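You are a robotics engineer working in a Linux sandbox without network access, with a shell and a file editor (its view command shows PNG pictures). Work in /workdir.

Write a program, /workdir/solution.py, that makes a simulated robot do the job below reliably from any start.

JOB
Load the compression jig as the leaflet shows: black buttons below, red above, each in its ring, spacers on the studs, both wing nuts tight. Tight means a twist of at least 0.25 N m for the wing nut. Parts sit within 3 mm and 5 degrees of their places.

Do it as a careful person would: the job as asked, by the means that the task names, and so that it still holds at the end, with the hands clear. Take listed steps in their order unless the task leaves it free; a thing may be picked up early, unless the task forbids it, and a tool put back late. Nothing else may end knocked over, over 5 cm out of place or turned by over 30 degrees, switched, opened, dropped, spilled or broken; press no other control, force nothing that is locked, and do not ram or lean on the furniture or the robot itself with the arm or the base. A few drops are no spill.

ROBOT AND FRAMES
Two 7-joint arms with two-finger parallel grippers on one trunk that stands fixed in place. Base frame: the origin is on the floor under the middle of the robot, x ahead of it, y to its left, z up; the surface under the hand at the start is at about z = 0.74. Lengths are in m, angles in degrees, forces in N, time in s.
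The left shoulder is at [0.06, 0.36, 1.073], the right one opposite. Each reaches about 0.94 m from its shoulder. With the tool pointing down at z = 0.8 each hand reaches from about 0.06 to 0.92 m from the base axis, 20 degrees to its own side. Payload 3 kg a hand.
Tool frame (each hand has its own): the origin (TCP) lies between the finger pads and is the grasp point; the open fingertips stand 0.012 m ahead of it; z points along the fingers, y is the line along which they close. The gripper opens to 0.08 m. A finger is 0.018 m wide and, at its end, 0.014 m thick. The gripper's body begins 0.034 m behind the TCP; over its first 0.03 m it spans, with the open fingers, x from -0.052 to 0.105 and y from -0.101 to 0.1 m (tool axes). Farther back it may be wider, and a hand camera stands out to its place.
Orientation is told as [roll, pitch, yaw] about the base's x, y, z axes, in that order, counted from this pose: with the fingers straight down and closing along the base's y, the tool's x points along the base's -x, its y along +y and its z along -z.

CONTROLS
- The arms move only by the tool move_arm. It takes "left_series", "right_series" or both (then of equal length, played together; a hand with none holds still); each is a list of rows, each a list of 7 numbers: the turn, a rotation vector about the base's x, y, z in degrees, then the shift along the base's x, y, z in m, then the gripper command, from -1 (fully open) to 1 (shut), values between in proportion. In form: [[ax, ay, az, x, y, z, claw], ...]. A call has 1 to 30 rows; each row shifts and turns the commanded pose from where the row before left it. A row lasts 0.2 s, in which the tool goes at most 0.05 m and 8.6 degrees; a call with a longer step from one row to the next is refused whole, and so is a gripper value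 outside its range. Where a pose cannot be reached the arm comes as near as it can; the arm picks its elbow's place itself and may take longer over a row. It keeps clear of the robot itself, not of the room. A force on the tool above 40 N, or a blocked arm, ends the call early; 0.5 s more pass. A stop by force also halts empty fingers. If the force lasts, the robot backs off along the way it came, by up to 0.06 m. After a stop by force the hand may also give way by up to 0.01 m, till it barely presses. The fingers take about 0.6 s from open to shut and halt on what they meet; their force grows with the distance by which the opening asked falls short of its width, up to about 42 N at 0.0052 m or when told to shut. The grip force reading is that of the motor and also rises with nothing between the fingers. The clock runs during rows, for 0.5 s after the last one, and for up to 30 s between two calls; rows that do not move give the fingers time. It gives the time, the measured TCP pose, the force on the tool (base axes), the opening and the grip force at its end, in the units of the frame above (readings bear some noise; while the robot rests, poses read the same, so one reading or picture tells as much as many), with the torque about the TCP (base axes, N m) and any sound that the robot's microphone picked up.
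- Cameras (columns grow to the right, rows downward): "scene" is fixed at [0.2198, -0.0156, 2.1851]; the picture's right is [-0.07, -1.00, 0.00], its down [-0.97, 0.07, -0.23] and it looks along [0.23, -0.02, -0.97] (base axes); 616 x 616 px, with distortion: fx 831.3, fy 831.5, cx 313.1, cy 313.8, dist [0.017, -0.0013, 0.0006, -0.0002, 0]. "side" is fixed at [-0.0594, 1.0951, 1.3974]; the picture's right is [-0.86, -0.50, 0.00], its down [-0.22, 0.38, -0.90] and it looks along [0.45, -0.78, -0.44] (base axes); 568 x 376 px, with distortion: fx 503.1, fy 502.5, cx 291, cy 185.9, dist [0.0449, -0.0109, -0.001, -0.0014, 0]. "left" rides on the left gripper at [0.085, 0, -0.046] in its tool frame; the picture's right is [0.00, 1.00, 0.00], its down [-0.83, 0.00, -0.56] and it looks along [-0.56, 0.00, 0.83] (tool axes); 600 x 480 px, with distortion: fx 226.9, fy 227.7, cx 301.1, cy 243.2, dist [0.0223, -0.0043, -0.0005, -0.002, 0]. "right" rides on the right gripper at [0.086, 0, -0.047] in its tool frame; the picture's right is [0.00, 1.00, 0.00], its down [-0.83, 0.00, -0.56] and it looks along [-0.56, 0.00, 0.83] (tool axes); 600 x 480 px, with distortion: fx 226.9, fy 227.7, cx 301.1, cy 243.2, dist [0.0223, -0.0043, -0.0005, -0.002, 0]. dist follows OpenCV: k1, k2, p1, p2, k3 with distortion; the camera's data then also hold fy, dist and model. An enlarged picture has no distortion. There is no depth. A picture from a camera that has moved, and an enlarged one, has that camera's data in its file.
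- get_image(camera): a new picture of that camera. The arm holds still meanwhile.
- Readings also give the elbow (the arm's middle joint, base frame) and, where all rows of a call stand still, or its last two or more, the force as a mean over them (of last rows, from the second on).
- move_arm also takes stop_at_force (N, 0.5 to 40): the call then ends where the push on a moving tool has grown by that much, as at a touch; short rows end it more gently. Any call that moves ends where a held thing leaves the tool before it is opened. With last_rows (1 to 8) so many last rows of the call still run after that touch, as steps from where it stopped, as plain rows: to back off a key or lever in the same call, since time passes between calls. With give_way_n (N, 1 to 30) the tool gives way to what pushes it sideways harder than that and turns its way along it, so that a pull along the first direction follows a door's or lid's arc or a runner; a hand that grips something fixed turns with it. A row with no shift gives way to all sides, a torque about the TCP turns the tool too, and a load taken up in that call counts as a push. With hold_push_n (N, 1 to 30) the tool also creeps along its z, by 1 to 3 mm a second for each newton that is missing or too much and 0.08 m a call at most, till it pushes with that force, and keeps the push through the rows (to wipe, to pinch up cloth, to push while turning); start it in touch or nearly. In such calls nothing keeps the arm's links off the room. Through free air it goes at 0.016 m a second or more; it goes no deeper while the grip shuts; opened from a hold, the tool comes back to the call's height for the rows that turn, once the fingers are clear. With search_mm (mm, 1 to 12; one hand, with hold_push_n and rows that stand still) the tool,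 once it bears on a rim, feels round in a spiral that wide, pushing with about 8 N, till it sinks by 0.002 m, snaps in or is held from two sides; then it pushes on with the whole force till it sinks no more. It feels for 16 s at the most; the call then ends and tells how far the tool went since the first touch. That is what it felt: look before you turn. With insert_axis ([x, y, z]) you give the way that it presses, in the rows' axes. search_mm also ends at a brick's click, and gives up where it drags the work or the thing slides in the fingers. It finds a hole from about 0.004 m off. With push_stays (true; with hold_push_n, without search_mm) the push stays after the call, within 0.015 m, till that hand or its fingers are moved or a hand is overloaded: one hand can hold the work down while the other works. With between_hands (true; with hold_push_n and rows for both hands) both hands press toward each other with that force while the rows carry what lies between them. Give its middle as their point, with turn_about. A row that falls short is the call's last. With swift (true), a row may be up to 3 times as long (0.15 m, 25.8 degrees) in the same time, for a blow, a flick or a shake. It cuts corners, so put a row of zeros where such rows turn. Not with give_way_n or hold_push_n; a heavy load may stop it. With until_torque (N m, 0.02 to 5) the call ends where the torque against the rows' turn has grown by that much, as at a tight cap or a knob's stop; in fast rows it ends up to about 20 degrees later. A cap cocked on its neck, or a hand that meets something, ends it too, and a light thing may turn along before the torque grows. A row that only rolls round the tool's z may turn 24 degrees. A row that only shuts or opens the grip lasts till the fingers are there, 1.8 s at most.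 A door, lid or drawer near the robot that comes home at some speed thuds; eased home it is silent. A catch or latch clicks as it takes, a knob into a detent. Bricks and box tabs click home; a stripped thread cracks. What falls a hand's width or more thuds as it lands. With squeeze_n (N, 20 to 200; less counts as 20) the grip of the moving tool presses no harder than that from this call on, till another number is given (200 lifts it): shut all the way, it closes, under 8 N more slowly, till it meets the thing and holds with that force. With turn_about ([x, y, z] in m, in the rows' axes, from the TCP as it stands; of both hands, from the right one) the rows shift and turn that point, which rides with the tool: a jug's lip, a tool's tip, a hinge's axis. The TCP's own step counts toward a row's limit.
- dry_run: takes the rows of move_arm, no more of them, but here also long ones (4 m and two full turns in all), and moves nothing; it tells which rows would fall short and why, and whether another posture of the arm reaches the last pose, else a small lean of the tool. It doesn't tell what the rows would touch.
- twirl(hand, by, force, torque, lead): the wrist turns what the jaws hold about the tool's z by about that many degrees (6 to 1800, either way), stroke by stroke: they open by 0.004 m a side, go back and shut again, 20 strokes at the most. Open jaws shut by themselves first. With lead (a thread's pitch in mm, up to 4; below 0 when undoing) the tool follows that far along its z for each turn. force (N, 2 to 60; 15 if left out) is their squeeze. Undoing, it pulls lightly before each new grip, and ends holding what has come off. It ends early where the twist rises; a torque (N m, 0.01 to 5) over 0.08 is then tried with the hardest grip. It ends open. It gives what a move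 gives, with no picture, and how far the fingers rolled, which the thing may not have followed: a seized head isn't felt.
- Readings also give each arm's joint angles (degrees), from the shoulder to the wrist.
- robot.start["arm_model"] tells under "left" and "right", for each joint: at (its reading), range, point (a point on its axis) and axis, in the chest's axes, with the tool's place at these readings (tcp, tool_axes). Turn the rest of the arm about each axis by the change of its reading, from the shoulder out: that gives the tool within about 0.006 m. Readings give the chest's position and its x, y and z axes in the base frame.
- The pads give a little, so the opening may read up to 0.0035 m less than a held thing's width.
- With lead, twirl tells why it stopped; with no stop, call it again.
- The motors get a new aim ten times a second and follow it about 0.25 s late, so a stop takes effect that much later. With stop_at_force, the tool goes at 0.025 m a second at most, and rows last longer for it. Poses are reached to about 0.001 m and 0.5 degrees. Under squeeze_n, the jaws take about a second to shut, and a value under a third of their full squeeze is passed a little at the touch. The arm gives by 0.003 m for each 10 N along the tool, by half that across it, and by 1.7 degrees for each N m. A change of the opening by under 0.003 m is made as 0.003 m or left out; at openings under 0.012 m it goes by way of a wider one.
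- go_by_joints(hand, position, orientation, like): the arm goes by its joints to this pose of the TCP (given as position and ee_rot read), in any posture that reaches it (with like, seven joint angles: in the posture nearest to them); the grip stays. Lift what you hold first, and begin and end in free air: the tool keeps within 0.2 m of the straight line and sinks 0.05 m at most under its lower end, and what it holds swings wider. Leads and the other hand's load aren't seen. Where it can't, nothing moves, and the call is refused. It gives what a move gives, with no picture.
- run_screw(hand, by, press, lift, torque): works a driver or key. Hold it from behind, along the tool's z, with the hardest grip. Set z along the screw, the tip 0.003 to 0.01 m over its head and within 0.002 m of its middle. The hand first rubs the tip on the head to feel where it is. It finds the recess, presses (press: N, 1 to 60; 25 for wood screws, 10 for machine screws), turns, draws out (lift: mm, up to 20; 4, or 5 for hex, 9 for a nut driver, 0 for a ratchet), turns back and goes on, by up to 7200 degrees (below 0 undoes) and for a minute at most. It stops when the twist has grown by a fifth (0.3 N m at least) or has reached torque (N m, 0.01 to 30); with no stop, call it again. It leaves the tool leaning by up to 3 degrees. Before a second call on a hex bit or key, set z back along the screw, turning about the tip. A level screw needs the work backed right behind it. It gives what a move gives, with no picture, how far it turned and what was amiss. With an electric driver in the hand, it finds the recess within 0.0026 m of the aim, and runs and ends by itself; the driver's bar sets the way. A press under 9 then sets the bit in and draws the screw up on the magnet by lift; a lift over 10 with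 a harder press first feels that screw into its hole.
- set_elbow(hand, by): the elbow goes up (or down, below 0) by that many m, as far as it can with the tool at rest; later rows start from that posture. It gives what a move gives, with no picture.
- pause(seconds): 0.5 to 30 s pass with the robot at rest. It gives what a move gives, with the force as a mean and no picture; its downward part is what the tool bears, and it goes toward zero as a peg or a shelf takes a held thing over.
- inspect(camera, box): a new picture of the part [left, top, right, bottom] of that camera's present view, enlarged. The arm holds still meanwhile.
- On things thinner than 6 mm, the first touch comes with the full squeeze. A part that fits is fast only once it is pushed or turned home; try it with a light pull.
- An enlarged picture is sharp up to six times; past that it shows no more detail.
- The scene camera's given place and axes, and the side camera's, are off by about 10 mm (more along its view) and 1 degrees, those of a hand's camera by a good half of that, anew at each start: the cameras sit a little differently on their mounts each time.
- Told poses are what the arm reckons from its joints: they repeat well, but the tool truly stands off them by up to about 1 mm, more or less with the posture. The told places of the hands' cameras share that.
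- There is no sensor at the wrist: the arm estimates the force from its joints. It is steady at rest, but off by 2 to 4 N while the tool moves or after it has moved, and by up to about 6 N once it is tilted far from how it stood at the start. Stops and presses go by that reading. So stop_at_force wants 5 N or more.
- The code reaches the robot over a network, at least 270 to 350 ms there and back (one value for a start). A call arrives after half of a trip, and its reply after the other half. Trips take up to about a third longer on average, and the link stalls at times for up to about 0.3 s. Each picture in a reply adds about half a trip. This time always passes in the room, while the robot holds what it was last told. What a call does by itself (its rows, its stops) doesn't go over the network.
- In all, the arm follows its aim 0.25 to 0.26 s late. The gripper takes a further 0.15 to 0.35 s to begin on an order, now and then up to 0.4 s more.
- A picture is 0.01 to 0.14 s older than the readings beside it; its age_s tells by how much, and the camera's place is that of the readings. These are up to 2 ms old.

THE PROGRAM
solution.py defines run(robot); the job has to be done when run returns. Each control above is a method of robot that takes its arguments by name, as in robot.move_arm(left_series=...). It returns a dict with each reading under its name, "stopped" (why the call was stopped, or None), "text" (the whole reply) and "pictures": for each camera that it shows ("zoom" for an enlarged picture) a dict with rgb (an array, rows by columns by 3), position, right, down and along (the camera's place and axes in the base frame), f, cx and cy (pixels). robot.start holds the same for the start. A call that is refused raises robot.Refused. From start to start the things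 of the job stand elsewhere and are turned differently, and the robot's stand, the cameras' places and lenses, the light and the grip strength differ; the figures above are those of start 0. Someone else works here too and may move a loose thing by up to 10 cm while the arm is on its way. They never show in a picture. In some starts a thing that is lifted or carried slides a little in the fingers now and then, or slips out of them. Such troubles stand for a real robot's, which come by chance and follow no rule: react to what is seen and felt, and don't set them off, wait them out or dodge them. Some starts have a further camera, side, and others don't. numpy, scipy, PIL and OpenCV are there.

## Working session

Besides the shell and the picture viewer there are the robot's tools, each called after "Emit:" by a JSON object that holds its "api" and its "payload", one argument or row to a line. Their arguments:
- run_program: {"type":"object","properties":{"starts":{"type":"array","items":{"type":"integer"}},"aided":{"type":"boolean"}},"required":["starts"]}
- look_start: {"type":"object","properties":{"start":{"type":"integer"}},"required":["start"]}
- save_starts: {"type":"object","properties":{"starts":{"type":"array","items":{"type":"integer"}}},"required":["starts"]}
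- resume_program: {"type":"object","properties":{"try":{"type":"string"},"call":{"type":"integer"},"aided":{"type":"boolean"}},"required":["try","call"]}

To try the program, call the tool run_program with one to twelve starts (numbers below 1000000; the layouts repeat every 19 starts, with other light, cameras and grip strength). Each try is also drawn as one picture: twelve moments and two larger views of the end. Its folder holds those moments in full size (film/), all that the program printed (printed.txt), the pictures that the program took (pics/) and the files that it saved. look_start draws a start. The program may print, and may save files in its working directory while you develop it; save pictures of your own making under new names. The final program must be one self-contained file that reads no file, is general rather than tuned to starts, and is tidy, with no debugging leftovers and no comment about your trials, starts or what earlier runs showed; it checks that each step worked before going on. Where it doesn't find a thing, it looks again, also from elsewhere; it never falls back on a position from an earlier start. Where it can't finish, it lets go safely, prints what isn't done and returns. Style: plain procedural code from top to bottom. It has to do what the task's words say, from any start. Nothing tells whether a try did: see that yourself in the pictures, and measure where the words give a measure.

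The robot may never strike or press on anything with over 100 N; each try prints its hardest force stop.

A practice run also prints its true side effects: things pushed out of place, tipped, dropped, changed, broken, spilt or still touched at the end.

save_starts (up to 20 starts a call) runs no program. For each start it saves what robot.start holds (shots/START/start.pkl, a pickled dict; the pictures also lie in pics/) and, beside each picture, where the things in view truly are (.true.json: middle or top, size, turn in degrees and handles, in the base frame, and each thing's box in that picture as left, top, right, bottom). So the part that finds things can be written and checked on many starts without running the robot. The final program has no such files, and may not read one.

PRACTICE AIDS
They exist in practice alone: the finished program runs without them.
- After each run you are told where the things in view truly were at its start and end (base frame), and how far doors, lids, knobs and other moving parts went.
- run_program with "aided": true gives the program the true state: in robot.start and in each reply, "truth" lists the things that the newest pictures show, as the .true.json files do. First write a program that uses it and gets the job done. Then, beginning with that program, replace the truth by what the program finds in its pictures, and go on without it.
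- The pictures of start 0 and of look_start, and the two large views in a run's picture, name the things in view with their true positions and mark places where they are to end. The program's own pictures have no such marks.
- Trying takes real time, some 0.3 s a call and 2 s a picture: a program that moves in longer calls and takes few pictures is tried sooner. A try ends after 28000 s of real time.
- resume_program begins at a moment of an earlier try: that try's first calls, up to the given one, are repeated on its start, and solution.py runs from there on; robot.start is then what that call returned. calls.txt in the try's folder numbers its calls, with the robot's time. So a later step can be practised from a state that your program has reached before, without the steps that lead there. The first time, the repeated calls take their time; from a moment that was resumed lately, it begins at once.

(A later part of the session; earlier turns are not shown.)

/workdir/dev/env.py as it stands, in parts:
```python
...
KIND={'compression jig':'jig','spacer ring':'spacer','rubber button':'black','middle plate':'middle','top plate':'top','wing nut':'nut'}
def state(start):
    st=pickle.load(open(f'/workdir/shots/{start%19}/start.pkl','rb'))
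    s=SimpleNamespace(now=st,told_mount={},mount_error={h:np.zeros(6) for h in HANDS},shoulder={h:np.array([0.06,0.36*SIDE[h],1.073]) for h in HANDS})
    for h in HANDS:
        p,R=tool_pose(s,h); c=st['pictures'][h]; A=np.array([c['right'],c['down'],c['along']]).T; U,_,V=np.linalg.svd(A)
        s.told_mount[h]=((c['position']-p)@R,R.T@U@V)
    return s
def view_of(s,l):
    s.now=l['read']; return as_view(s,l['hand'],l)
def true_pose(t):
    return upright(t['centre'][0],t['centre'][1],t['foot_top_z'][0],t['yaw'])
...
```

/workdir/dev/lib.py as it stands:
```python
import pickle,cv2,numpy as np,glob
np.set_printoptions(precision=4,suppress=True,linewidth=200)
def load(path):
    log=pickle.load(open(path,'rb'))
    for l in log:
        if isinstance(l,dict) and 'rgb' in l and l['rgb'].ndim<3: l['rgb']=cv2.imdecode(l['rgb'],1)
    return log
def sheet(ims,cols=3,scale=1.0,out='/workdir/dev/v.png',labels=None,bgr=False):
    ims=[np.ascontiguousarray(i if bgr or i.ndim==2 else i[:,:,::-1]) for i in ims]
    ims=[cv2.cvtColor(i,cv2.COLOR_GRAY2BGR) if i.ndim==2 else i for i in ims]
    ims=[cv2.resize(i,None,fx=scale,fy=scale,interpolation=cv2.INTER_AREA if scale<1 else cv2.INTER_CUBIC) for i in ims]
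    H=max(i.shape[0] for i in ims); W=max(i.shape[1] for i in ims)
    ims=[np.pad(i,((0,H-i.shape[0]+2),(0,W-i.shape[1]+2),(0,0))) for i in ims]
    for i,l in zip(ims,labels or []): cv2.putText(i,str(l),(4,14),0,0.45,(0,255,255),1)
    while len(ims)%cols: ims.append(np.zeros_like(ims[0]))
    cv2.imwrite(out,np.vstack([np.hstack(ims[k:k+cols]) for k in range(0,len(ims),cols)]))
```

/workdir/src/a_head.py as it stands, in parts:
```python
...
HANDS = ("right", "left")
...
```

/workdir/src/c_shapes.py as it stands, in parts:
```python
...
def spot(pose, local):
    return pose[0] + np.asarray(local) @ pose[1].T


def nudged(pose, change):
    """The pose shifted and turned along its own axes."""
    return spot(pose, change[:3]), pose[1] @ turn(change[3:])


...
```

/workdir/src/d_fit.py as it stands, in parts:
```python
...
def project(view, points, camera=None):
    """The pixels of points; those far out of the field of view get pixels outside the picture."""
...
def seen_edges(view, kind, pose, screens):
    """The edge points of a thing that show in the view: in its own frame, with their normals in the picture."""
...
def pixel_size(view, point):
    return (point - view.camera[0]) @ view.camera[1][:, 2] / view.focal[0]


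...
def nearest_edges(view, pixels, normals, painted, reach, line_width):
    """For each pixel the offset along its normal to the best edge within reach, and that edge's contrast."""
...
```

View /workdir/dev/v.png

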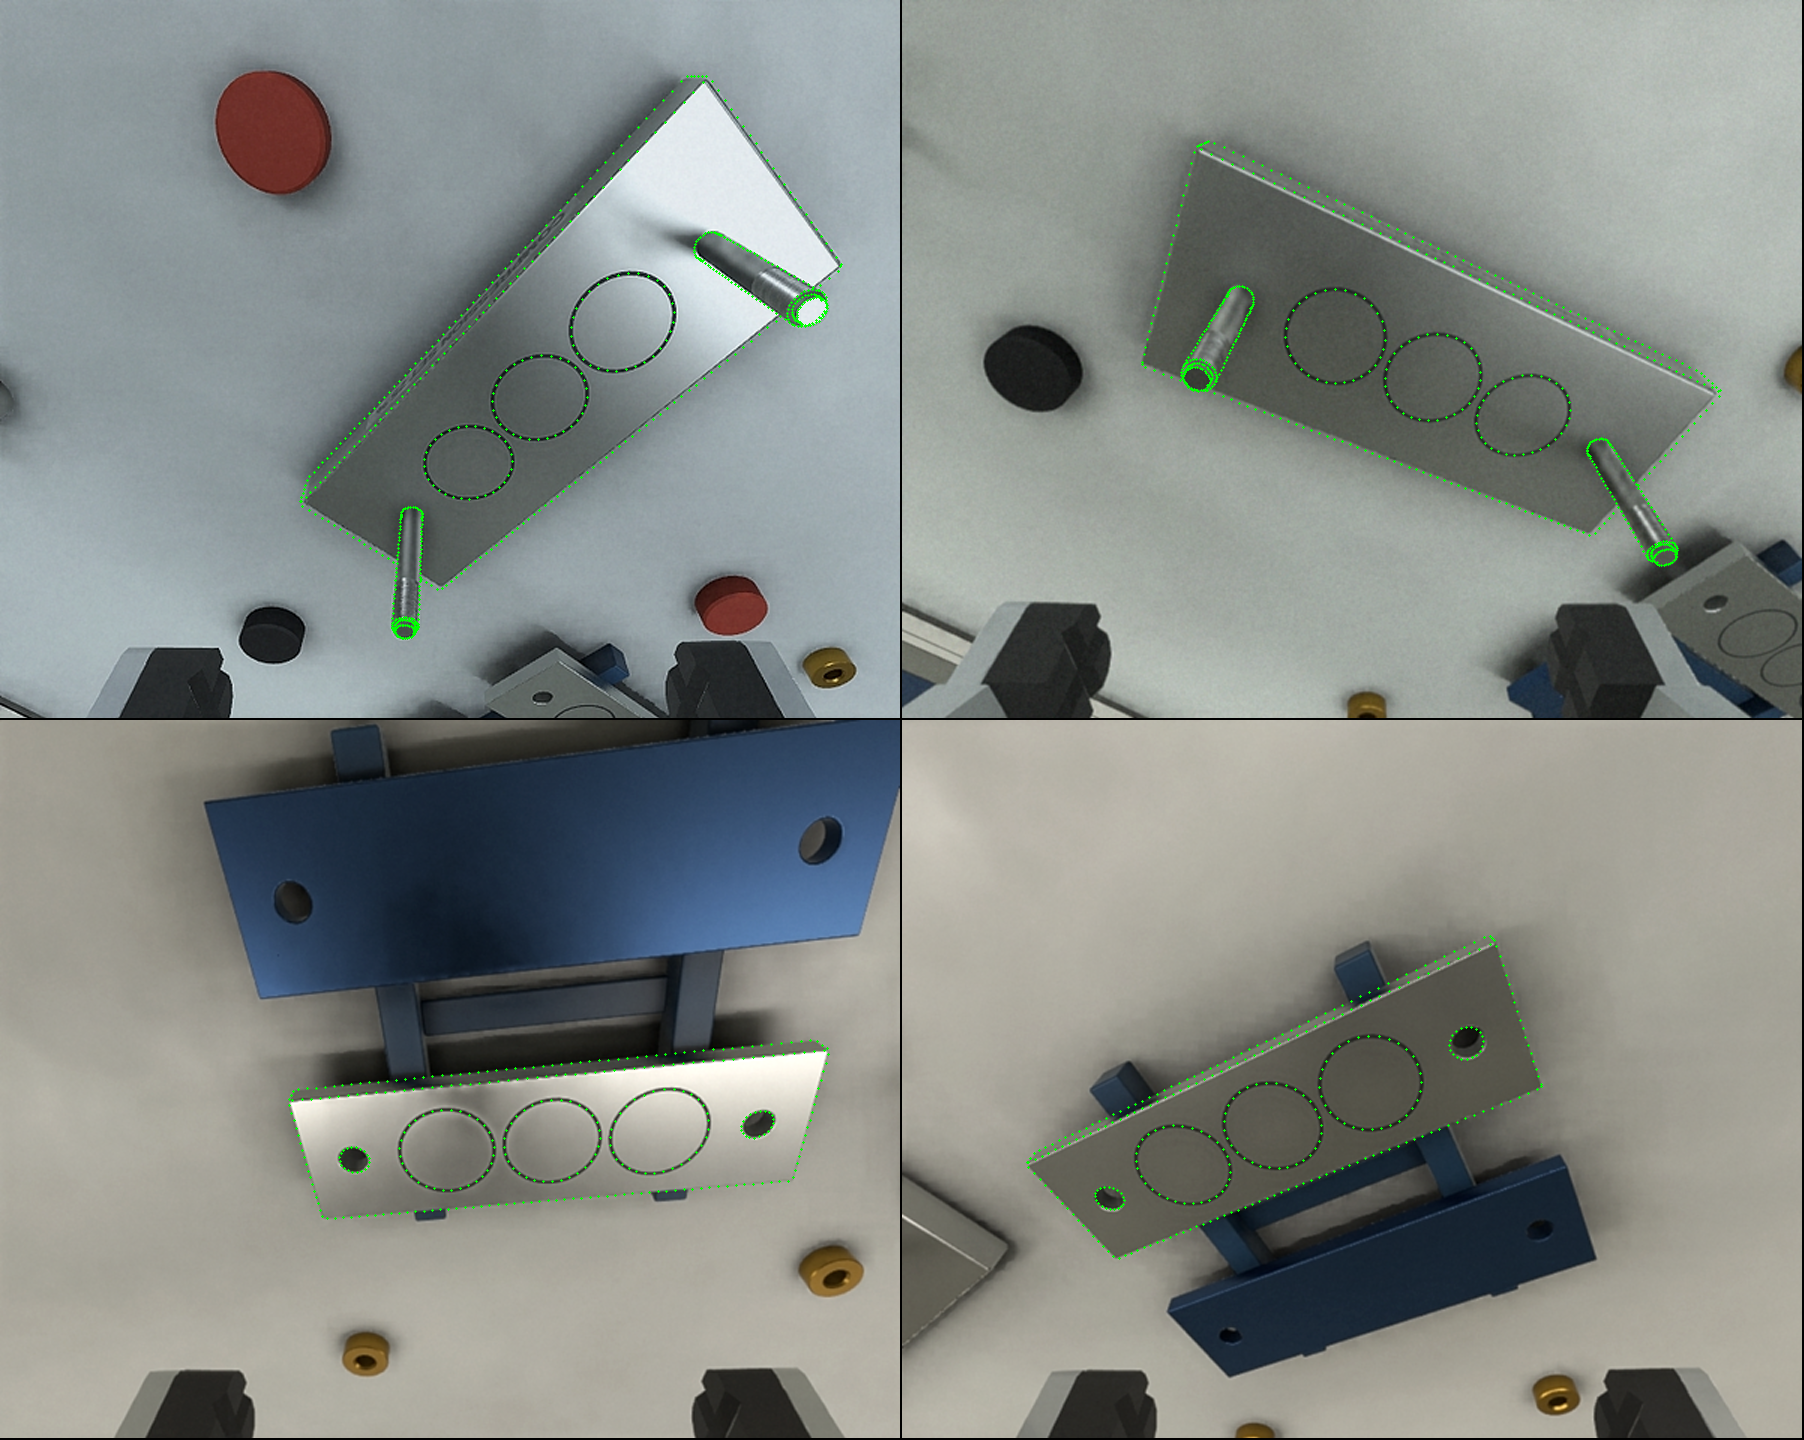

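```bash
cd /workdir; cat > dev/t2.py <<'E'
exec(open('/workdir/dev/env.py').read())
np.set_printoptions(precision=2)
def observe(v,k,p,reach=2):
    pts,n,pa=seen_edges(v,k,p,[]); uv=project(v,spot(p,pts)); sz=pixel_size(v,p[0])
    off,c=nearest_edges(v,uv,n,pa,reach,0.0012/sz)
    return pts,n,pa,uv+n*off[:,None],np.clip(c/0.012-0.5,0,1)
stats={}
out={}
for st in (1,2,5,6,7,13):
  s=state(st); L=load(f'/workdir/runs/013_start{st}/log.pkl')
  for h in HANDS:
    V=[]
    for l in L:
        if not l['tag'].startswith('cal') or l['hand']!=h: continue
        t=[t for t in l['truth'] if t['name']==l['tag'][4:]][0]; k=KIND[t['name']]; v=view_of(s,l); P=true_pose(t)
        p,q=fit(v,k,[nudged(P,[0,0,z,0,0,a]) for a in(-3,0,3) for z in(-0.01,0,0.01)],[],[0.01,0.01,0.01,2,2,3],span=0.018,step=0.002)
        V.append((v,p,observe(v,k,p)))
    sig=np.r_[[0.006]*3,[0.6]*3,0.02,0.02,0.0001,0.001,0.001,5,np.tile([0.0003]*3+[0.1]*3,len(V))]
    def cams(x): return [nudged(nudged(v.told,x[:6]),x[12+6*i:18+6*i]) for i,(v,_,_) in enumerate(V)]
    def res(y):
        x=y*sig; T=nudged(P,x[6:12]); r=[y]
        for c,(v,p,(pts,n,pa,uv,w)) in zip(cams(x),V):
            r.append((((project(v,spot(T,pts),c)-uv)*n).sum(1)*w/0.5)[pa])
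        return np.concatenate(r)
    f=least_squares(res,np.zeros(len(sig)),loss='soft_l1'); x=f.x*sig
    print(st,h,k,'mount',x[:3]*1e3,x[3:6],'T',x[6:8]*1e3,x[11].round(2),'rms px %.2f'%(np.std(f.fun[len(sig):])*0.5),'per',np.abs(x[12:].reshape(-1,6)).max(0)*[1e3,1e3,1e3,1,1,1])
    out[st,h]=x[:6]; T=nudged(P,x[6:12])
    for c,(v,p,_) in zip(cams(x),V):
        v.camera=c
        pts,n,pa,uv,w=observe(v,k,T,4); uv0=project(v,spot(T,pts))
        for p_,n_,pa_,u,u0,w_ in zip(pts,n,pa,uv,uv0,w):
            if w_<0.9: continue
            X,Y,Z=p_; dx=X-np.sign(X)*0.0665; r=np.hypot(dx,Y)
            eye=(c[0]-T[0])@T[1]
            if pa_: cx=0.035*round(X/0.035); d=np.array([X-cx,Y,0]); key='ring'
            elif r<0.0052: d=np.array([dx,Y,0]); key='stud r%.0f z%s'%(r*1e3,'%.0f'%(Z*1e3) if min(abs(Z-np.array([0.008,0.018,0.071,0.073])))<1e-5 else ('low' if Z<0.052 else 'thread'))
            else:
                long=abs(abs(Y)-(0.035 if k=='jig' else 0.024))<1e-6; d=np.array([0,Y,0] if long else [X,0,0])
                if min(abs(Z-np.array([0,0.002,0.008,0.018])))>1e-5: continue
                key=('long' if long else 'short')+' z%.0f'%(Z*1e3)+(' facing' if (eye-p_)@d>0 else ' away')
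            d=d/np.linalg.norm(d); g=(project(v,spot(T,p_+1e-4*d))-u0)@n_/1e-4
            if abs(g)>500: stats.setdefault((k,key),[]).append((u-u0)@n_/g*1e3)
pickle.dump(out,open('/workdir/dev/mounts.pkl','wb'))
for k in sorted(stats): print(k,len(stats[k]),np.percentile(stats[k],[10,25,50,75,90]))
E
python3 dev/t2.py
```

```text
1 right jig mount [ 4.52 -0.5  11.82] [-0.1  -0.21 -0.45] T [-0.13 -0.31] -0.38 rms px 0.04 per [0.07 0.08 0.09 0.05 0.02 0.01]
1 left jig mount [ 5.11  0.08 -7.51] [-0.25  0.09  0.1 ] T [ 1.09 -0.75] -0.04 rms px 0.04 per [0.02 0.07 0.04 0.02 0.01 0.01]
2 right jig mount [-0.7   0.62 -5.97] [0.4  0.68 0.3 ] T [0.53 0.04] -0.15 rms px 0.05 per [0.09 0.08 0.22 0.08 0.03 0.04]
2 left jig mount [  7.38  -0.51 -11.27] [-0.44  0.88  0.11] T [-0.37 -0.87] -0.25 rms px 0.04 per [0.09 0.02 0.18 0.03 0.03 0.02]
5 right jig mount [ 1.56 -0.37 -2.15] [ 0.13 -0.27 -0.77] T [-0.11  0.45] 0.27 rms px 0.04 per [0.06 0.09 0.12 0.05 0.03 0.04]
5 left jig mount [3.81 8.93 3.21] [-0.11 -0.21 -0.19] T [-0.43 -1.05] -0.02 rms px 0.04 per [0.11 0.07 0.1  0.03 0.04 0.05]
6 right jig mount [ 4.34  6.41 -3.9 ] [-0.09  0.11 -0.15] T [-0.55  0.49] 0.12 rms px 0.05 per [0.05 0.09 0.1  0.04 0.03 0.03]
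6 left middle mount [-3.71 -0.3  -4.7 ] [ 0.42 -0.03  0.09] T [-0.25  1.77] 0.43 rms px 0.03 per [0.08 0.05 0.05 0.03 0.03 0.03]
7 right jig mount [1.58 2.98 0.77] [0.12 0.7  0.25] T [0.3  0.01] -0.39 rms px 0.05 per [0.07 0.07 0.1  0.03 0.02 0.03]
7 left middle mount [ 5.68 -1.03  6.71] [ 0.37 -0.02 -0.19] T [-1.21  0.3 ] 0.2 rms px 0.04 per [0.08 0.06 0.05 0.03 0.02 0.01]
13 right jig mount [2.85 0.28 3.7 ] [ 0.46  0.22 -0.36] T [-0.31  0.25] 0.24 rms px 0.05 per [0.05 0.09 0.06 0.02 0.02 0.01]
13 left jig mount [ 1.49 -2.48 -0.49] [ 0.34  0.21 -0.43] T [ 0.14 -0.76] 0.23 rms px 0.04 per [0.05 0.05 0.1  0.01 0.03 0.02]
('jig', 'long z18 away') 2989 [-1.37 -1.11 -0.88 -0.56 -0.18]
('jig', 'long z18 facing') 1743 [-1.11 -0.82 -0.57 -0.26  0.23]
('jig', 'long z2 facing') 1738 [-0.62 -0.4  -0.21 -0.02  0.25]
('jig', 'ring') 3818 [-0.04 -0.02 -0.01  0.    0.02]
('jig', 'short z18 away') 1475 [-1.31 -1.11 -0.78 -0.4  -0.22]
('jig', 'short z18 facing') 192 [-0.76 -0.54 -0.01  0.44  0.89]
('jig', 'short z2 away') 73 [-0.84 -0.77 -0.69 -0.17 -0.04]
('jig', 'short z2 facing') 191 [-0.92 -0.1   0.02  0.08  0.11]
('jig', 'stud r3 z71') 1602 [-0.59 -0.16  0.36  0.77  1.05]
('jig', 'stud r3 z73') 2387 [-0.49 -0.32  0.02  0.32  0.53]
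('jig', 'stud r3 zthread') 307 [-0.35 -0.1   0.29  0.49  0.77]
('jig', 'stud r4 z18') 1553 [-1.13 -0.86 -0.54 -0.03  0.29]
('jig', 'stud r4 z71') 2149 [-0.66 -0.42 -0.11  0.26  0.56]
('jig', 'stud r4 zlow') 2676 [-0.84 -0.52 -0.21  0.08  0.32]
('jig', 'stud r4 zthread') 1546 [-0.57 -0.38 -0.1   0.16  0.39]
('middle', 'long z0 facing') 327 [-0.3  -0.1  -0.06 -0.02  0.02]
('middle', 'long z8 away') 538 [-0.61 -0.46 -0.3  -0.15 -0.02]
('middle', 'long z8 facing') 336 [-0.9  -0.81 -0.45 -0.19  0.16]
('middle', 'ring') 768 [-0.03 -0.02 -0.01  0.    0.01]
('middle', 'short z0 facing') 34 [-1.14 -0.58 -0.21  0.05  0.15]
('middle', 'short z8 away') 204 [-0.57 -0.51 -0.44 -0.31 -0.06]
('middle', 'short z8 facing') 34 [-0.34 -0.24 -0.19 -0.11 -0.02]
('middle', 'stud r5 z8') 309 [-0.68 -0.53 -0.22  0.06  0.28]
```

```bash
cd /workdir && ls . src dev runs && cat src/a_head.py src/b_arm.py
```

```text
.:
dev
pics
runs
shots
solution.py
src
start0

dev:
base.py
cal1.py
cams.py
e1.py
e2.py
e3.py
e4.py
e5.py
e6.py
e7.py
env.py
g1.py
left_all.png
lib.py
mont.py
mont2.py
mounts.pkl
overview.py
overview.txt
right_all.png
s1.py
scene_0.png
scene_12.png
scene_18.png
scene_6.png
sheet.py
t1.py
t2.py
v.png
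v1.png
v2.png
views1.pkl
vis.py

runs:
002_start15
003_start0
004_start0
005_start0
006_start0
007_start0
008_start0
009_start0
010_start0
011_start0
012_start0
013_start1
013_start13
013_start2
013_start5
013_start6
013_start7

src:
a_head.py
b_arm.py
c_shapes.py
d_fit.py
"""Loads the compression jig in the leaflet's order: spacers, black buttons, middle plate,
spacers, red buttons, top plate, wing nuts.

Lengths are in m and angles in degrees. Things are found with the hand cameras: first as
blobs on the bench, then exactly, by fitting the edges of their shapes to a close picture.
"""
from itertools import product
from types import SimpleNamespace

import cv2
import numpy as np
from scipy.optimize import least_squares
from scipy.spatial import ConvexHull
from scipy.spatial.transform import Rotation

BENCH = 0.74
UP = np.array([0.0, 0.0, 1.0])
HANDS = ("right", "left")
SIDE = {"right": -1, "left": 1}
FINGERS_DOWN = np.diag([-1.0, 1.0, -1.0])
TRAVEL_Z = BENCH + 0.135


# ---------------------------------------------------------------- moving the arms

def turn(degrees):
    return Rotation.from_rotvec(np.radians(degrees)).as_matrix()


def wrap(angle, period=360.0):
    return (angle + period / 2) % period - period / 2


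def heading(vector):
    return np.degrees(np.arctan2(vector[1], vector[0]))


def tool_axes(yaw, tilt=0.0):
    """A positive tilt raises the camera's side of the hand."""
    return turn([0, 0, yaw]) @ turn([0, tilt, 0]) @ FINGERS_DOWN


def order(s, name, **arguments):
    reply = getattr(s.robot, name)(**arguments)
    if "left_position" in reply:
        s.now = reply
    return reply


def tool_pose(s, hand):
    axes = Rotation.from_euler("xyz", s.now[hand + "_ee_rot"], degrees=True).as_matrix() @ FINGERS_DOWN
    return np.array(s.now[hand + "_position"]), axes


def stance(s, hand):
    """The tool's present position, yaw and tilt."""
    position, axes = tool_pose(s, hand)
    yaw = wrap(heading(axes[:, 1]) - 90)
    finger = turn([0, 0, -yaw]) @ axes[:, 2]
    return position, yaw, np.degrees(np.arctan2(-finger[0], -finger[2]))


def wrist_turn(s, hand, position, yaw):
    """How far the last joint stands from the middle of its range."""
    return wrap(yaw - heading(position - s.shoulder[hand]) + 45 * SIDE[hand])


def spare_reach(s, hand, position, yaw, tilt=0.0):
    """How far the arm is from being fully stretched or folded; below 0 where it cannot get there."""
    if abs(wrist_turn(s, hand, position, yaw)) > 140:
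        return -1.0
    finger = tool_axes(yaw, tilt)[:, 2]
    to_wrist = position - 0.207 * finger - s.shoulder[hand]
    along = to_wrist @ finger
    span = np.hypot(along, np.linalg.norm(to_wrist - along * finger) - 0.088)
    return min(0.714 - span, span - 0.235)


def between(s, hand, a, b, step):
    """The stances from a to b, a row apart, with the wrist turning the way its range allows."""
    swing = wrap(heading(b[0] - s.shoulder[hand]) - heading(a[0] - s.shoulder[hand]))
    spin = swing + wrist_turn(s, hand, *b[:2]) - wrist_turn(s, hand, *a[:2])
    count = int(max(np.linalg.norm(b[0] - a[0]) / step, np.hypot(spin, b[2] - a[2]) / 8)) + 1
    return [(a[0] + (b[0] - a[0]) * k, a[1] + spin * k, a[2] + (b[2] - a[2]) * k)
            for k in np.arange(1, count + 1) / count]


def play(s, hand, rows, **options):
    """Plays rows of turn and shift at the hand's present opening; tells why it stopped, if it did."""
    claw = 1 - s.opening[hand] / 0.04
    for first in range(0, len(rows), 30):
        series = [[*map(float, row), claw] for row in rows[first:first + 30]]
        reply = order(s, "move_arm", **{hand + "_series": series}, **options)
        if reply["stopped"]:
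            return reply["stopped"]
    return None


def move(s, hand, stances, step=0.045, **options):
    """Goes through the stances in straight legs; tells why it stopped, if it did."""
    position, axes = tool_pose(s, hand)
    last, rows = stance(s, hand), []
    for target in stances:
        for place, yaw, tilt in between(s, hand, last, target, step):
            shift = np.round(place - position, 4)
            twist = Rotation.from_matrix(tool_axes(yaw, tilt) @ axes.T).as_rotvec(degrees=True)
            rows.append([*twist, *shift])
            position, axes = position + shift, tool_axes(yaw, tilt)
        last = target
    return play(s, hand, rows, **options)


def set_jaws(s, hand, opening):
    """Opens or shuts the jaws and tells the opening that they came to."""
    s.opening[hand] = opening
    play(s, hand, [np.zeros(6)] * 2)
    return s.now[hand + "_width"]
```

```bash
cd /workdir && cat src/c_shapes.py src/d_fit.py dev/env.py dev/lib.py
```

```text
# ---------------------------------------------------------------- shapes
# A shape has edges (rows of point, direction and a flag for painted lines), rods (upright
# cylinders, whose outline depends on the viewpoint) and solids (convex sets of planes).
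# A pose is the middle of a thing's underside and the matrix of its axes.

def straight(a, b, spacing=0.003):
    count = int(np.linalg.norm(b - a) / spacing) + 1
    points = a + np.outer((np.arange(count) + 0.5) / count, b - a)
    return np.c_[points, np.tile((b - a) / np.linalg.norm(b - a), (count, 1)), np.zeros(count)]


def circle(x, z, radius, painted=False, count=32):
    angle = np.arange(count) * 2 * np.pi / count
    cos, sin, one = np.cos(angle), np.sin(angle), np.ones(count)
    return np.c_[x + radius * cos, radius * sin, z * one, -sin, cos, 0 * one, painted * one]


def marks(*edges):
    return SimpleNamespace(edges=list(edges), rods=[], solids=[])


def convex(points):
    return np.unique(ConvexHull(points).equations.round(7), axis=0)


def cylinder(x, radius, low, high):
    rims = [circle(x, low, radius), circle(x, high, radius)]
    return SimpleNamespace(edges=rims, rods=[(x, radius, low, high)], solids=[convex(np.vstack(rims)[::2, :3])])


def prism(corners, depth):
    near = np.array(corners, float)
    far = near + depth
    sides = [*zip(near, np.roll(near, 1, 0)), *zip(far, np.roll(far, 1, 0)), *zip(near, far)]
    return SimpleNamespace(edges=[straight(a, b) for a, b in sides], rods=[], solids=[convex(np.vstack([near, far]))])


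def slab(length, width, low, high):
    return prism([(x * length / 2, y * width / 2, low) for x, y in ((1, 1), (1, -1), (-1, -1), (-1, 1))], UP * (high - low))


def joined(*pieces):
    return SimpleNamespace(edges=np.vstack([e for p in pieces for e in p.edges]),
                           rods=[r for p in pieces for r in p.rods], solids=[c for p in pieces for c in p.solids])


def rings(z):
    return marks(*[circle(x, z, 0.01582, painted=True) for x in RINGS])


def wing(side):
    corners = ((0.007, 0.002), (0.012, 0.0045), (0.021, 0.0145), (0.020, 0.021), (0.0115, 0.021), (0.007, 0.0115))
    return prism([(side * x, -0.0018, z) for x, z in corners], np.array([0, 0.0036, 0]))


STUDS = (-0.0665, 0.0665)
RINGS = (0.0, -0.035, 0.035)
BASE_TOP, STUD_TOP = 0.018, 0.073
HEIGHT = {"spacer": 0.0094, "black": 0.0125, "red": 0.0125, "middle": 0.008, "top": 0.008, "nut": 0.021}
WIDTH = {"spacer": 0.022, "black": 0.029, "red": 0.029, "middle": 0.048, "top": 0.048, "nut": 0.018}
PLATE = [slab(0.166, 0.048, 0, 0.008), marks(*[circle(x, 0.008, 0.005, count=20) for x in STUDS])]
SHAPES = {
    "jig": joined(slab(0.18, 0.07, 0.002, BASE_TOP), rings(BASE_TOP), *[cylinder(x, 0.004, BASE_TOP, 0.071) for x in STUDS],
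                  *[cylinder(x, 0.003, 0.071, STUD_TOP) for x in STUDS]),
    "spacer": joined(cylinder(0, 0.011, 0, 0.0094), marks(circle(0, 0.0094, 0.005), circle(0, 0, 0.005))),
    "black": joined(cylinder(0, 0.0145, 0, 0.0125)),
    "red": joined(cylinder(0, 0.0145, 0, 0.0125)),
    "middle": joined(*PLATE, rings(0.008)),
    "top": joined(*PLATE),
    "nut": joined(cylinder(0, 0.009, 0, 0.0115), wing(1), wing(-1), marks(circle(0, 0.0115, 0.0042), circle(0, 0, 0.0042))),
}


def upright(x, y, z, yaw=0.0):
    return np.array([x, y, z]), turn([0, 0, yaw])


def spot(pose, local):
    return pose[0] + np.asarray(local) @ pose[1].T


def nudged(pose, change):
    """The pose shifted and turned along its own axes."""
    return spot(pose, change[:3]), pose[1] @ turn(change[3:])


def lean(pose):
    return np.degrees(np.arccos(np.clip(pose[1][2, 2], -1, 1)))


def placed_solids(solids, pose):
    return [np.c_[c[:, :3] @ pose[1].T, c[:, 3] - c[:, :3] @ pose[1].T @ pose[0]] for c in solids]


def hand_boxes(opening):
    """The fingers, palm, camera and wrist as boxes (lowest and highest corner) in the tool's frame."""
    half = opening / 2
    boxes = [((-0.021, -0.102, -0.065), (0.021, 0.102, -0.034)), ((-0.032, -0.102, -0.105), (0.032, 0.102, -0.055)),
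             ((-0.053, -0.04, -0.1), (-0.02, 0.04, -0.044)), ((0.02, -0.014, -0.1), (0.108, 0.014, -0.0485)),
             ((-0.055, -0.055, -0.25), (0.055, 0.055, -0.1))]
    for reach, thick, low, high in ((0.009, 0.014, -0.007, 0.012), (0.011, 0.027, -0.034, -0.007)):
        boxes += [((-reach, half, low), (reach, half + thick, high)), ((-reach, -half - thick, low), (reach, -half, high))]
    return np.array(boxes)


def box_solid(low, high):
    return np.c_[np.vstack([np.eye(3), -np.eye(3)]), np.r_[-high, low]]


def unhidden(points, eye, solids, skin=0.0003):
    """Which points have a free line of sight to the eye."""
    free = np.ones(len(points), bool)
    for planes in solids:
        outside = points @ planes[:, :3].T + planes[:, 3] + skin
        rate = (eye - points) @ planes[:, :3].T + 1e-12
        crossing = -outside / rate
        enter = np.where(rate < 0, crossing, 0).max(1, initial=0)
        leave = np.where(rate > 0, crossing, 1).min(1, initial=1)
        free &= enter >= leave
    return free


# ---------------------------------------------------------------- pictures and edge fitting

def as_view(s, hand, picture):
    """A picture with its corrected camera, the tool's pose and the hand's own parts that block it."""
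    left, _, right = np.linalg.svd(np.array([picture["right"], picture["down"], picture["along"]]).T)
    told = np.array(picture["position"]), left @ right
    axes = told[1] @ s.told_mount[hand][1].T
    tool = told[0] - axes @ s.told_mount[hand][0], axes
    boxes = hand_boxes(s.now[hand + "_width"])
    screens = [box_solid(low - 0.001, high + 0.001) for low, high in boxes[[0, 5, 6, 7, 8]]]
    return SimpleNamespace(
        hand=hand, rgb=picture["rgb"].astype(np.float32), told=told, camera=nudged(told, s.mount_error[hand]), tool=tool,
        focal=np.array([picture["f"], picture.get("fy", picture["f"])]), centre=np.array([picture["cx"], picture["cy"]]),
        dist=picture.get("dist", np.zeros(5)), screens=placed_solids(screens, tool), strength=None)


def project(view, points, camera=None):
    """The pixels of points; those far out of the field of view get pixels outside the picture."""
    eye, axes = camera or view.camera
    local = (points - eye) @ axes
    depth = np.maximum(local[..., 2], 1e-4)
    x, y = np.clip(local[..., 0] / depth, -1.7, 1.7), np.clip(local[..., 1] / depth, -1.7, 1.7)
    k1, k2, p1, p2 = view.dist[:4]
    r2 = x * x + y * y
    gain = 1 + k1 * r2 + k2 * r2 * r2 + 2 * p1 * y + 2 * p2 * x
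    return np.stack([x * gain + p2 * r2, y * gain + p1 * r2], -1) * view.focal + view.centre


def in_picture(view, pixels, border=4):
    return ((pixels > border) & (pixels < np.array(view.rgb.shape[1::-1]) - 1 - border)).all(-1)


def sample(image, pixels):
    pixels = pixels.astype(np.float32)
    return cv2.remap(image, pixels[..., 0], pixels[..., 1], cv2.INTER_LINEAR, borderMode=cv2.BORDER_REPLICATE)


def seen_edges(view, kind, pose, screens):
    """The edge points of a thing that show in the view: in its own frame, with their normals in the picture."""
    shape, edges = SHAPES[kind], [SHAPES[kind].edges]
    eye = (view.camera[0] - pose[0]) @ pose[1]
    for x, radius, low, high in shape.rods:
        away = np.hypot(eye[0] - x, eye[1])
        for side in (-1, 1) if away > radius else ():
            angle = np.arctan2(eye[1], eye[0] - x) + side * np.arccos(radius / away)
            foot = np.array([x + radius * np.cos(angle), radius * np.sin(angle), low])
            edges.append(straight(foot, foot + UP * (high - low), 0.002))
    edges = np.vstack(edges)
    edges = edges[unhidden(edges[:, :3], eye, shape.solids)]
    points = spot(pose, edges[:, :3])
    pixels = project(view, points)
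    along = project(view, spot(pose, edges[:, :3] + 1e-4 * edges[:, 3:6])) - pixels
    normals = along[:, ::-1] * [1, -1] / (np.linalg.norm(along, axis=1, keepdims=True) + 1e-12)
    keep = in_picture(view, pixels) & unhidden(points, view.camera[0], view.screens + screens)
    return edges[keep, :3], normals[keep], edges[keep, 6] > 0


def edge_strength(view):
    """Maps from 0 to 1 for eight directions of steps in colour, then for eight of dark lines."""
    if view.strength is None:
        smooth = cv2.GaussianBlur(view.rgb, (0, 0), 1.0)
        grey = smooth.mean(2)
        level = cv2.GaussianBlur(grey, (0, 0), 3) + 20
        gx, gy = (cv2.Sobel(smooth, cv2.CV_32F, *d, scale=1 / 8) for d in ((1, 0), (0, 1)))
        xx, xy, yy = (gx * gx).mean(2), (gx * gy).mean(2), (gy * gy).mean(2)
        hxx, hxy, hyy = (cv2.Sobel(grey, cv2.CV_32F, *d, scale=1 / 4) for d in ((2, 0), (1, 1), (0, 2)))
        steps, lines = [], []
        for angle in np.arange(8) * np.pi / 8:
            cc, cs, ss = (np.float32(v) for v in (np.cos(angle) ** 2, np.sin(2 * angle), np.sin(angle) ** 2))
            across = np.maximum(cc * xx + cs * xy + ss * yy, 0)
            steps.append(np.sqrt(across) - np.sqrt(np.maximum(xx + yy - across, 0)))
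            across = cc * hxx + cs * hxy + ss * hyy
            lines.append(2 * (across - np.abs(hxx + hyy - across)))
        contrast = np.maximum(np.array(steps + lines), 0) / level
        view.strength = contrast ** 2 / (contrast ** 2 + 0.02 ** 2)
    return view.strength


def pixel_size(view, point):
    return (point - view.camera[0]) @ view.camera[1][:, 2] / view.focal[0]


def rough_fits(view, kind, poses, screens, span, step):
    """Tries each pose at level shifts of up to span; gives the shifted poses, best first."""
    size = 2 * int(0.4 * step / pixel_size(view, poses[0][0]) + 0.5) + 1
    maps = np.array([cv2.blur(cv2.dilate(m, np.ones((size, size))), (3, 3)) for m in edge_strength(view)])
    ticks = np.arange(-round(span / step), round(span / step) + 1) * step
    shifts = np.array(list(product(ticks, ticks, [0.0])))
    found = []
    for pose in poses:
        points, normals, painted = seen_edges(view, kind, pose, screens)
        if len(points) > 12:
            layer = np.round(np.arctan2(normals[:, 1], normals[:, 0]) * 8 / np.pi).astype(int) % 8 + 8 * painted
            pixels = project(view, spot(pose, points) + shifts[:, None])
            u, v = np.clip(np.round(pixels).astype(int), 0, np.array(maps.shape[:0:-1]) - 1).transpose(2, 0, 1)
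            scores = (maps[layer, v, u] * in_picture(view, pixels)).sum(1) / (len(points) + 10)
            found.append((scores.max(), (pose[0] + shifts[scores.argmax()], pose[1])))
    return [pose for _, pose in sorted(found, key=lambda f: -f[0])]


def nearest_edges(view, pixels, normals, painted, reach, line_width):
    """For each pixel the offset along its normal to the best edge within reach, and that edge's contrast."""
    gap = int(np.clip(round(2 * line_width), 3, 10))
    ticks = np.arange(-2 * reach - gap, 2 * reach + gap + 1) / 2
    middle = pixels[:, None] + ticks[None, :, None] * normals[:, None]
    along = normals[:, None, ::-1] * [1, -1]
    profile = sum(sample(view.rgb, middle + k * along) for k in (-1.5, 0, 1.5)) / 3
    profile = np.stack([cv2.GaussianBlur(np.ascontiguousarray(profile[..., c]), (7, 1), 1.3) for c in range(3)], -1)
    grey = profile.mean(2)
    step = np.sqrt(((np.roll(profile, -1, 1) - np.roll(profile, 1, 1)) ** 2).mean(2))
    line = (np.roll(grey, gap, 1) + np.roll(grey, -gap, 1)) / 2 - grey
    contrast = np.where(painted[:, None], line / 2, step)[:, gap:-gap] / (grey.mean(1, keepdims=True) + 20)
    ticks = ticks[gap:-gap]
    peaks = (contrast[:, 1:-1] >= contrast[:, :-2]) & (contrast[:, 1:-1] > contrast[:, 2:])
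    merit = peaks * np.minimum(contrast[:, 1:-1], 0.04 + contrast[:, 1:-1] / 4) * np.exp(-(ticks[1:-1] / reach) ** 2)
    best, rows = merit.argmax(1) + 1, np.arange(len(pixels))
    before, top, after = (contrast[rows, best + k] for k in (-1, 0, 1))
    offset = ticks[best] + np.clip(0.25 * (before - after) / np.minimum(before - 2 * top + after, -1e-9), -0.25, 0.25)
    return offset, top * (merit.max(1) > 0)


def fine_fit(view, kind, start, screens, slack):
    """Moves a pose onto the picture's edges; slack is how far it may be off along and about its own axes.
    Gives the pose and the share of the shape's edges that the picture confirms."""
    change, slack = np.zeros(6), np.asarray(slack)
    for reach in (6, 4, 3, 2, 2):
        pose = nudged(start, change)
        points, normals, painted = seen_edges(view, kind, pose, screens)
        if len(points) < 12:
            return start, 0.0
        pixels, size = project(view, spot(pose, points)), pixel_size(view, pose[0])
        offset, contrast = nearest_edges(view, pixels, normals, painted, reach, 0.0012 / size)
        trust = np.clip(contrast / 0.012 - 0.5, 0, 1)
        slopes = np.array([((project(view, spot(nudged(start, change + d), points)) - pixels) * normals).sum(1)
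                           for d in np.diag(slack * 1e-3)]).T * 1e3
        move_by, scale = np.zeros(6), max(0.6, 0.00025 / size)
        for spread in (reach / 2, reach / 3, scale, scale):
            weight = trust * (1 + 2 * painted) / (1 + ((offset - slopes @ move_by) / max(spread, scale)) ** 2)
            weighted = slopes.T * weight / (4 * scale) ** 2
            move_by = np.linalg.solve(weighted @ slopes + np.eye(6), weighted @ offset - change / slack)
        change += move_by * slack
    agreed = trust * (np.abs(offset - slopes @ move_by) < 1.7 * scale)
    return nudged(start, change), agreed.sum() / (len(points) + 5)


def fit(view, kind, poses, screens, slack, span=0.006, step=0.0015):
    """The best fit near any of the poses, and how well it is confirmed."""
    starts = rough_fits(view, kind, poses, screens, span, step)[:3]
    return max((fine_fit(view, kind, start, screens, slack) for start in starts), key=lambda f: f[1], default=(poses[0], 0.0))
import sys,glob; sys.path.insert(0,'/workdir/dev')
from lib import *
for f in sorted(glob.glob('/workdir/src/[a-y]_*.py')): exec(compile(open(f).read(),f,'exec'))
KIND={'compression jig':'jig','spacer ring':'spacer','rubber button':'black','middle plate':'middle','top plate':'top','wing nut':'nut'}
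def state(start):
    st=pickle.load(open(f'/workdir/shots/{start%19}/start.pkl','rb'))
    s=SimpleNamespace(now=st,told_mount={},mount_error={h:np.zeros(6) for h in HANDS},shoulder={h:np.array([0.06,0.36*SIDE[h],1.073]) for h in HANDS})
    for h in HANDS:
        p,R=tool_pose(s,h); c=st['pictures'][h]; A=np.array([c['right'],c['down'],c['along']]).T; U,_,V=np.linalg.svd(A)
        s.told_mount[h]=((c['position']-p)@R,R.T@U@V)
    return s
def view_of(s,l):
    s.now=l['read']; return as_view(s,l['hand'],l)
def true_pose(t):
    return upright(t['centre'][0],t['centre'][1],t['foot_top_z'][0],t['yaw'])
def draw(view,kind,pose,screens=[],scale=2,crop=None,im=None):
    pts,n,pa=seen_edges(view,kind,pose,screens); uv=project(view,spot(pose,pts))
    if im is None: im=cv2.resize(np.clip(view.rgb*170/np.percentile(view.rgb,80),0,255).astype('u1'),None,fx=scale,fy=scale,interpolation=cv2.INTER_CUBIC)
    for q in uv: cv2.circle(im,tuple(int(x) for x in np.round((q+0.5)*scale-0.5)),1,(0,255,0),-1)
    if crop:
        c=((project(view,spot(pose,[0,0,0.008]))+0.5)*scale).astype(int); c=np.clip(c,crop,np.array(im.shape[1::-1])-crop)
        im=im[c[1]-crop:c[1]+crop,c[0]-crop:c[0]+crop]
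    return im
import pickle,cv2,numpy as np,glob
np.set_printoptions(precision=4,suppress=True,linewidth=200)
def load(path):
    log=pickle.load(open(path,'rb'))
    for l in log:
        if isinstance(l,dict) and 'rgb' in l and l['rgb'].ndim<3: l['rgb']=cv2.imdecode(l['rgb'],1)
    return log
def sheet(ims,cols=3,scale=1.0,out='/workdir/dev/v.png',labels=None,bgr=False):
    ims=[np.ascontiguousarray(i if bgr or i.ndim==2 else i[:,:,::-1]) for i in ims]
    ims=[cv2.cvtColor(i,cv2.COLOR_GRAY2BGR) if i.ndim==2 else i for i in ims]
    ims=[cv2.resize(i,None,fx=scale,fy=scale,interpolation=cv2.INTER_AREA if scale<1 else cv2.INTER_CUBIC) for i in ims]
    H=max(i.shape[0] for i in ims); W=max(i.shape[1] for i in ims)
    ims=[np.pad(i,((0,H-i.shape[0]+2),(0,W-i.shape[1]+2),(0,0))) for i in ims]
    for i,l in zip(ims,labels or []): cv2.putText(i,str(l),(4,14),0,0.45,(0,255,255),1)
    while len(ims)%cols: ims.append(np.zeros_like(ims[0]))
    cv2.imwrite(out,np.vstack([np.hstack(ims[k:k+cols]) for k in range(0,len(ims),cols)]))
```

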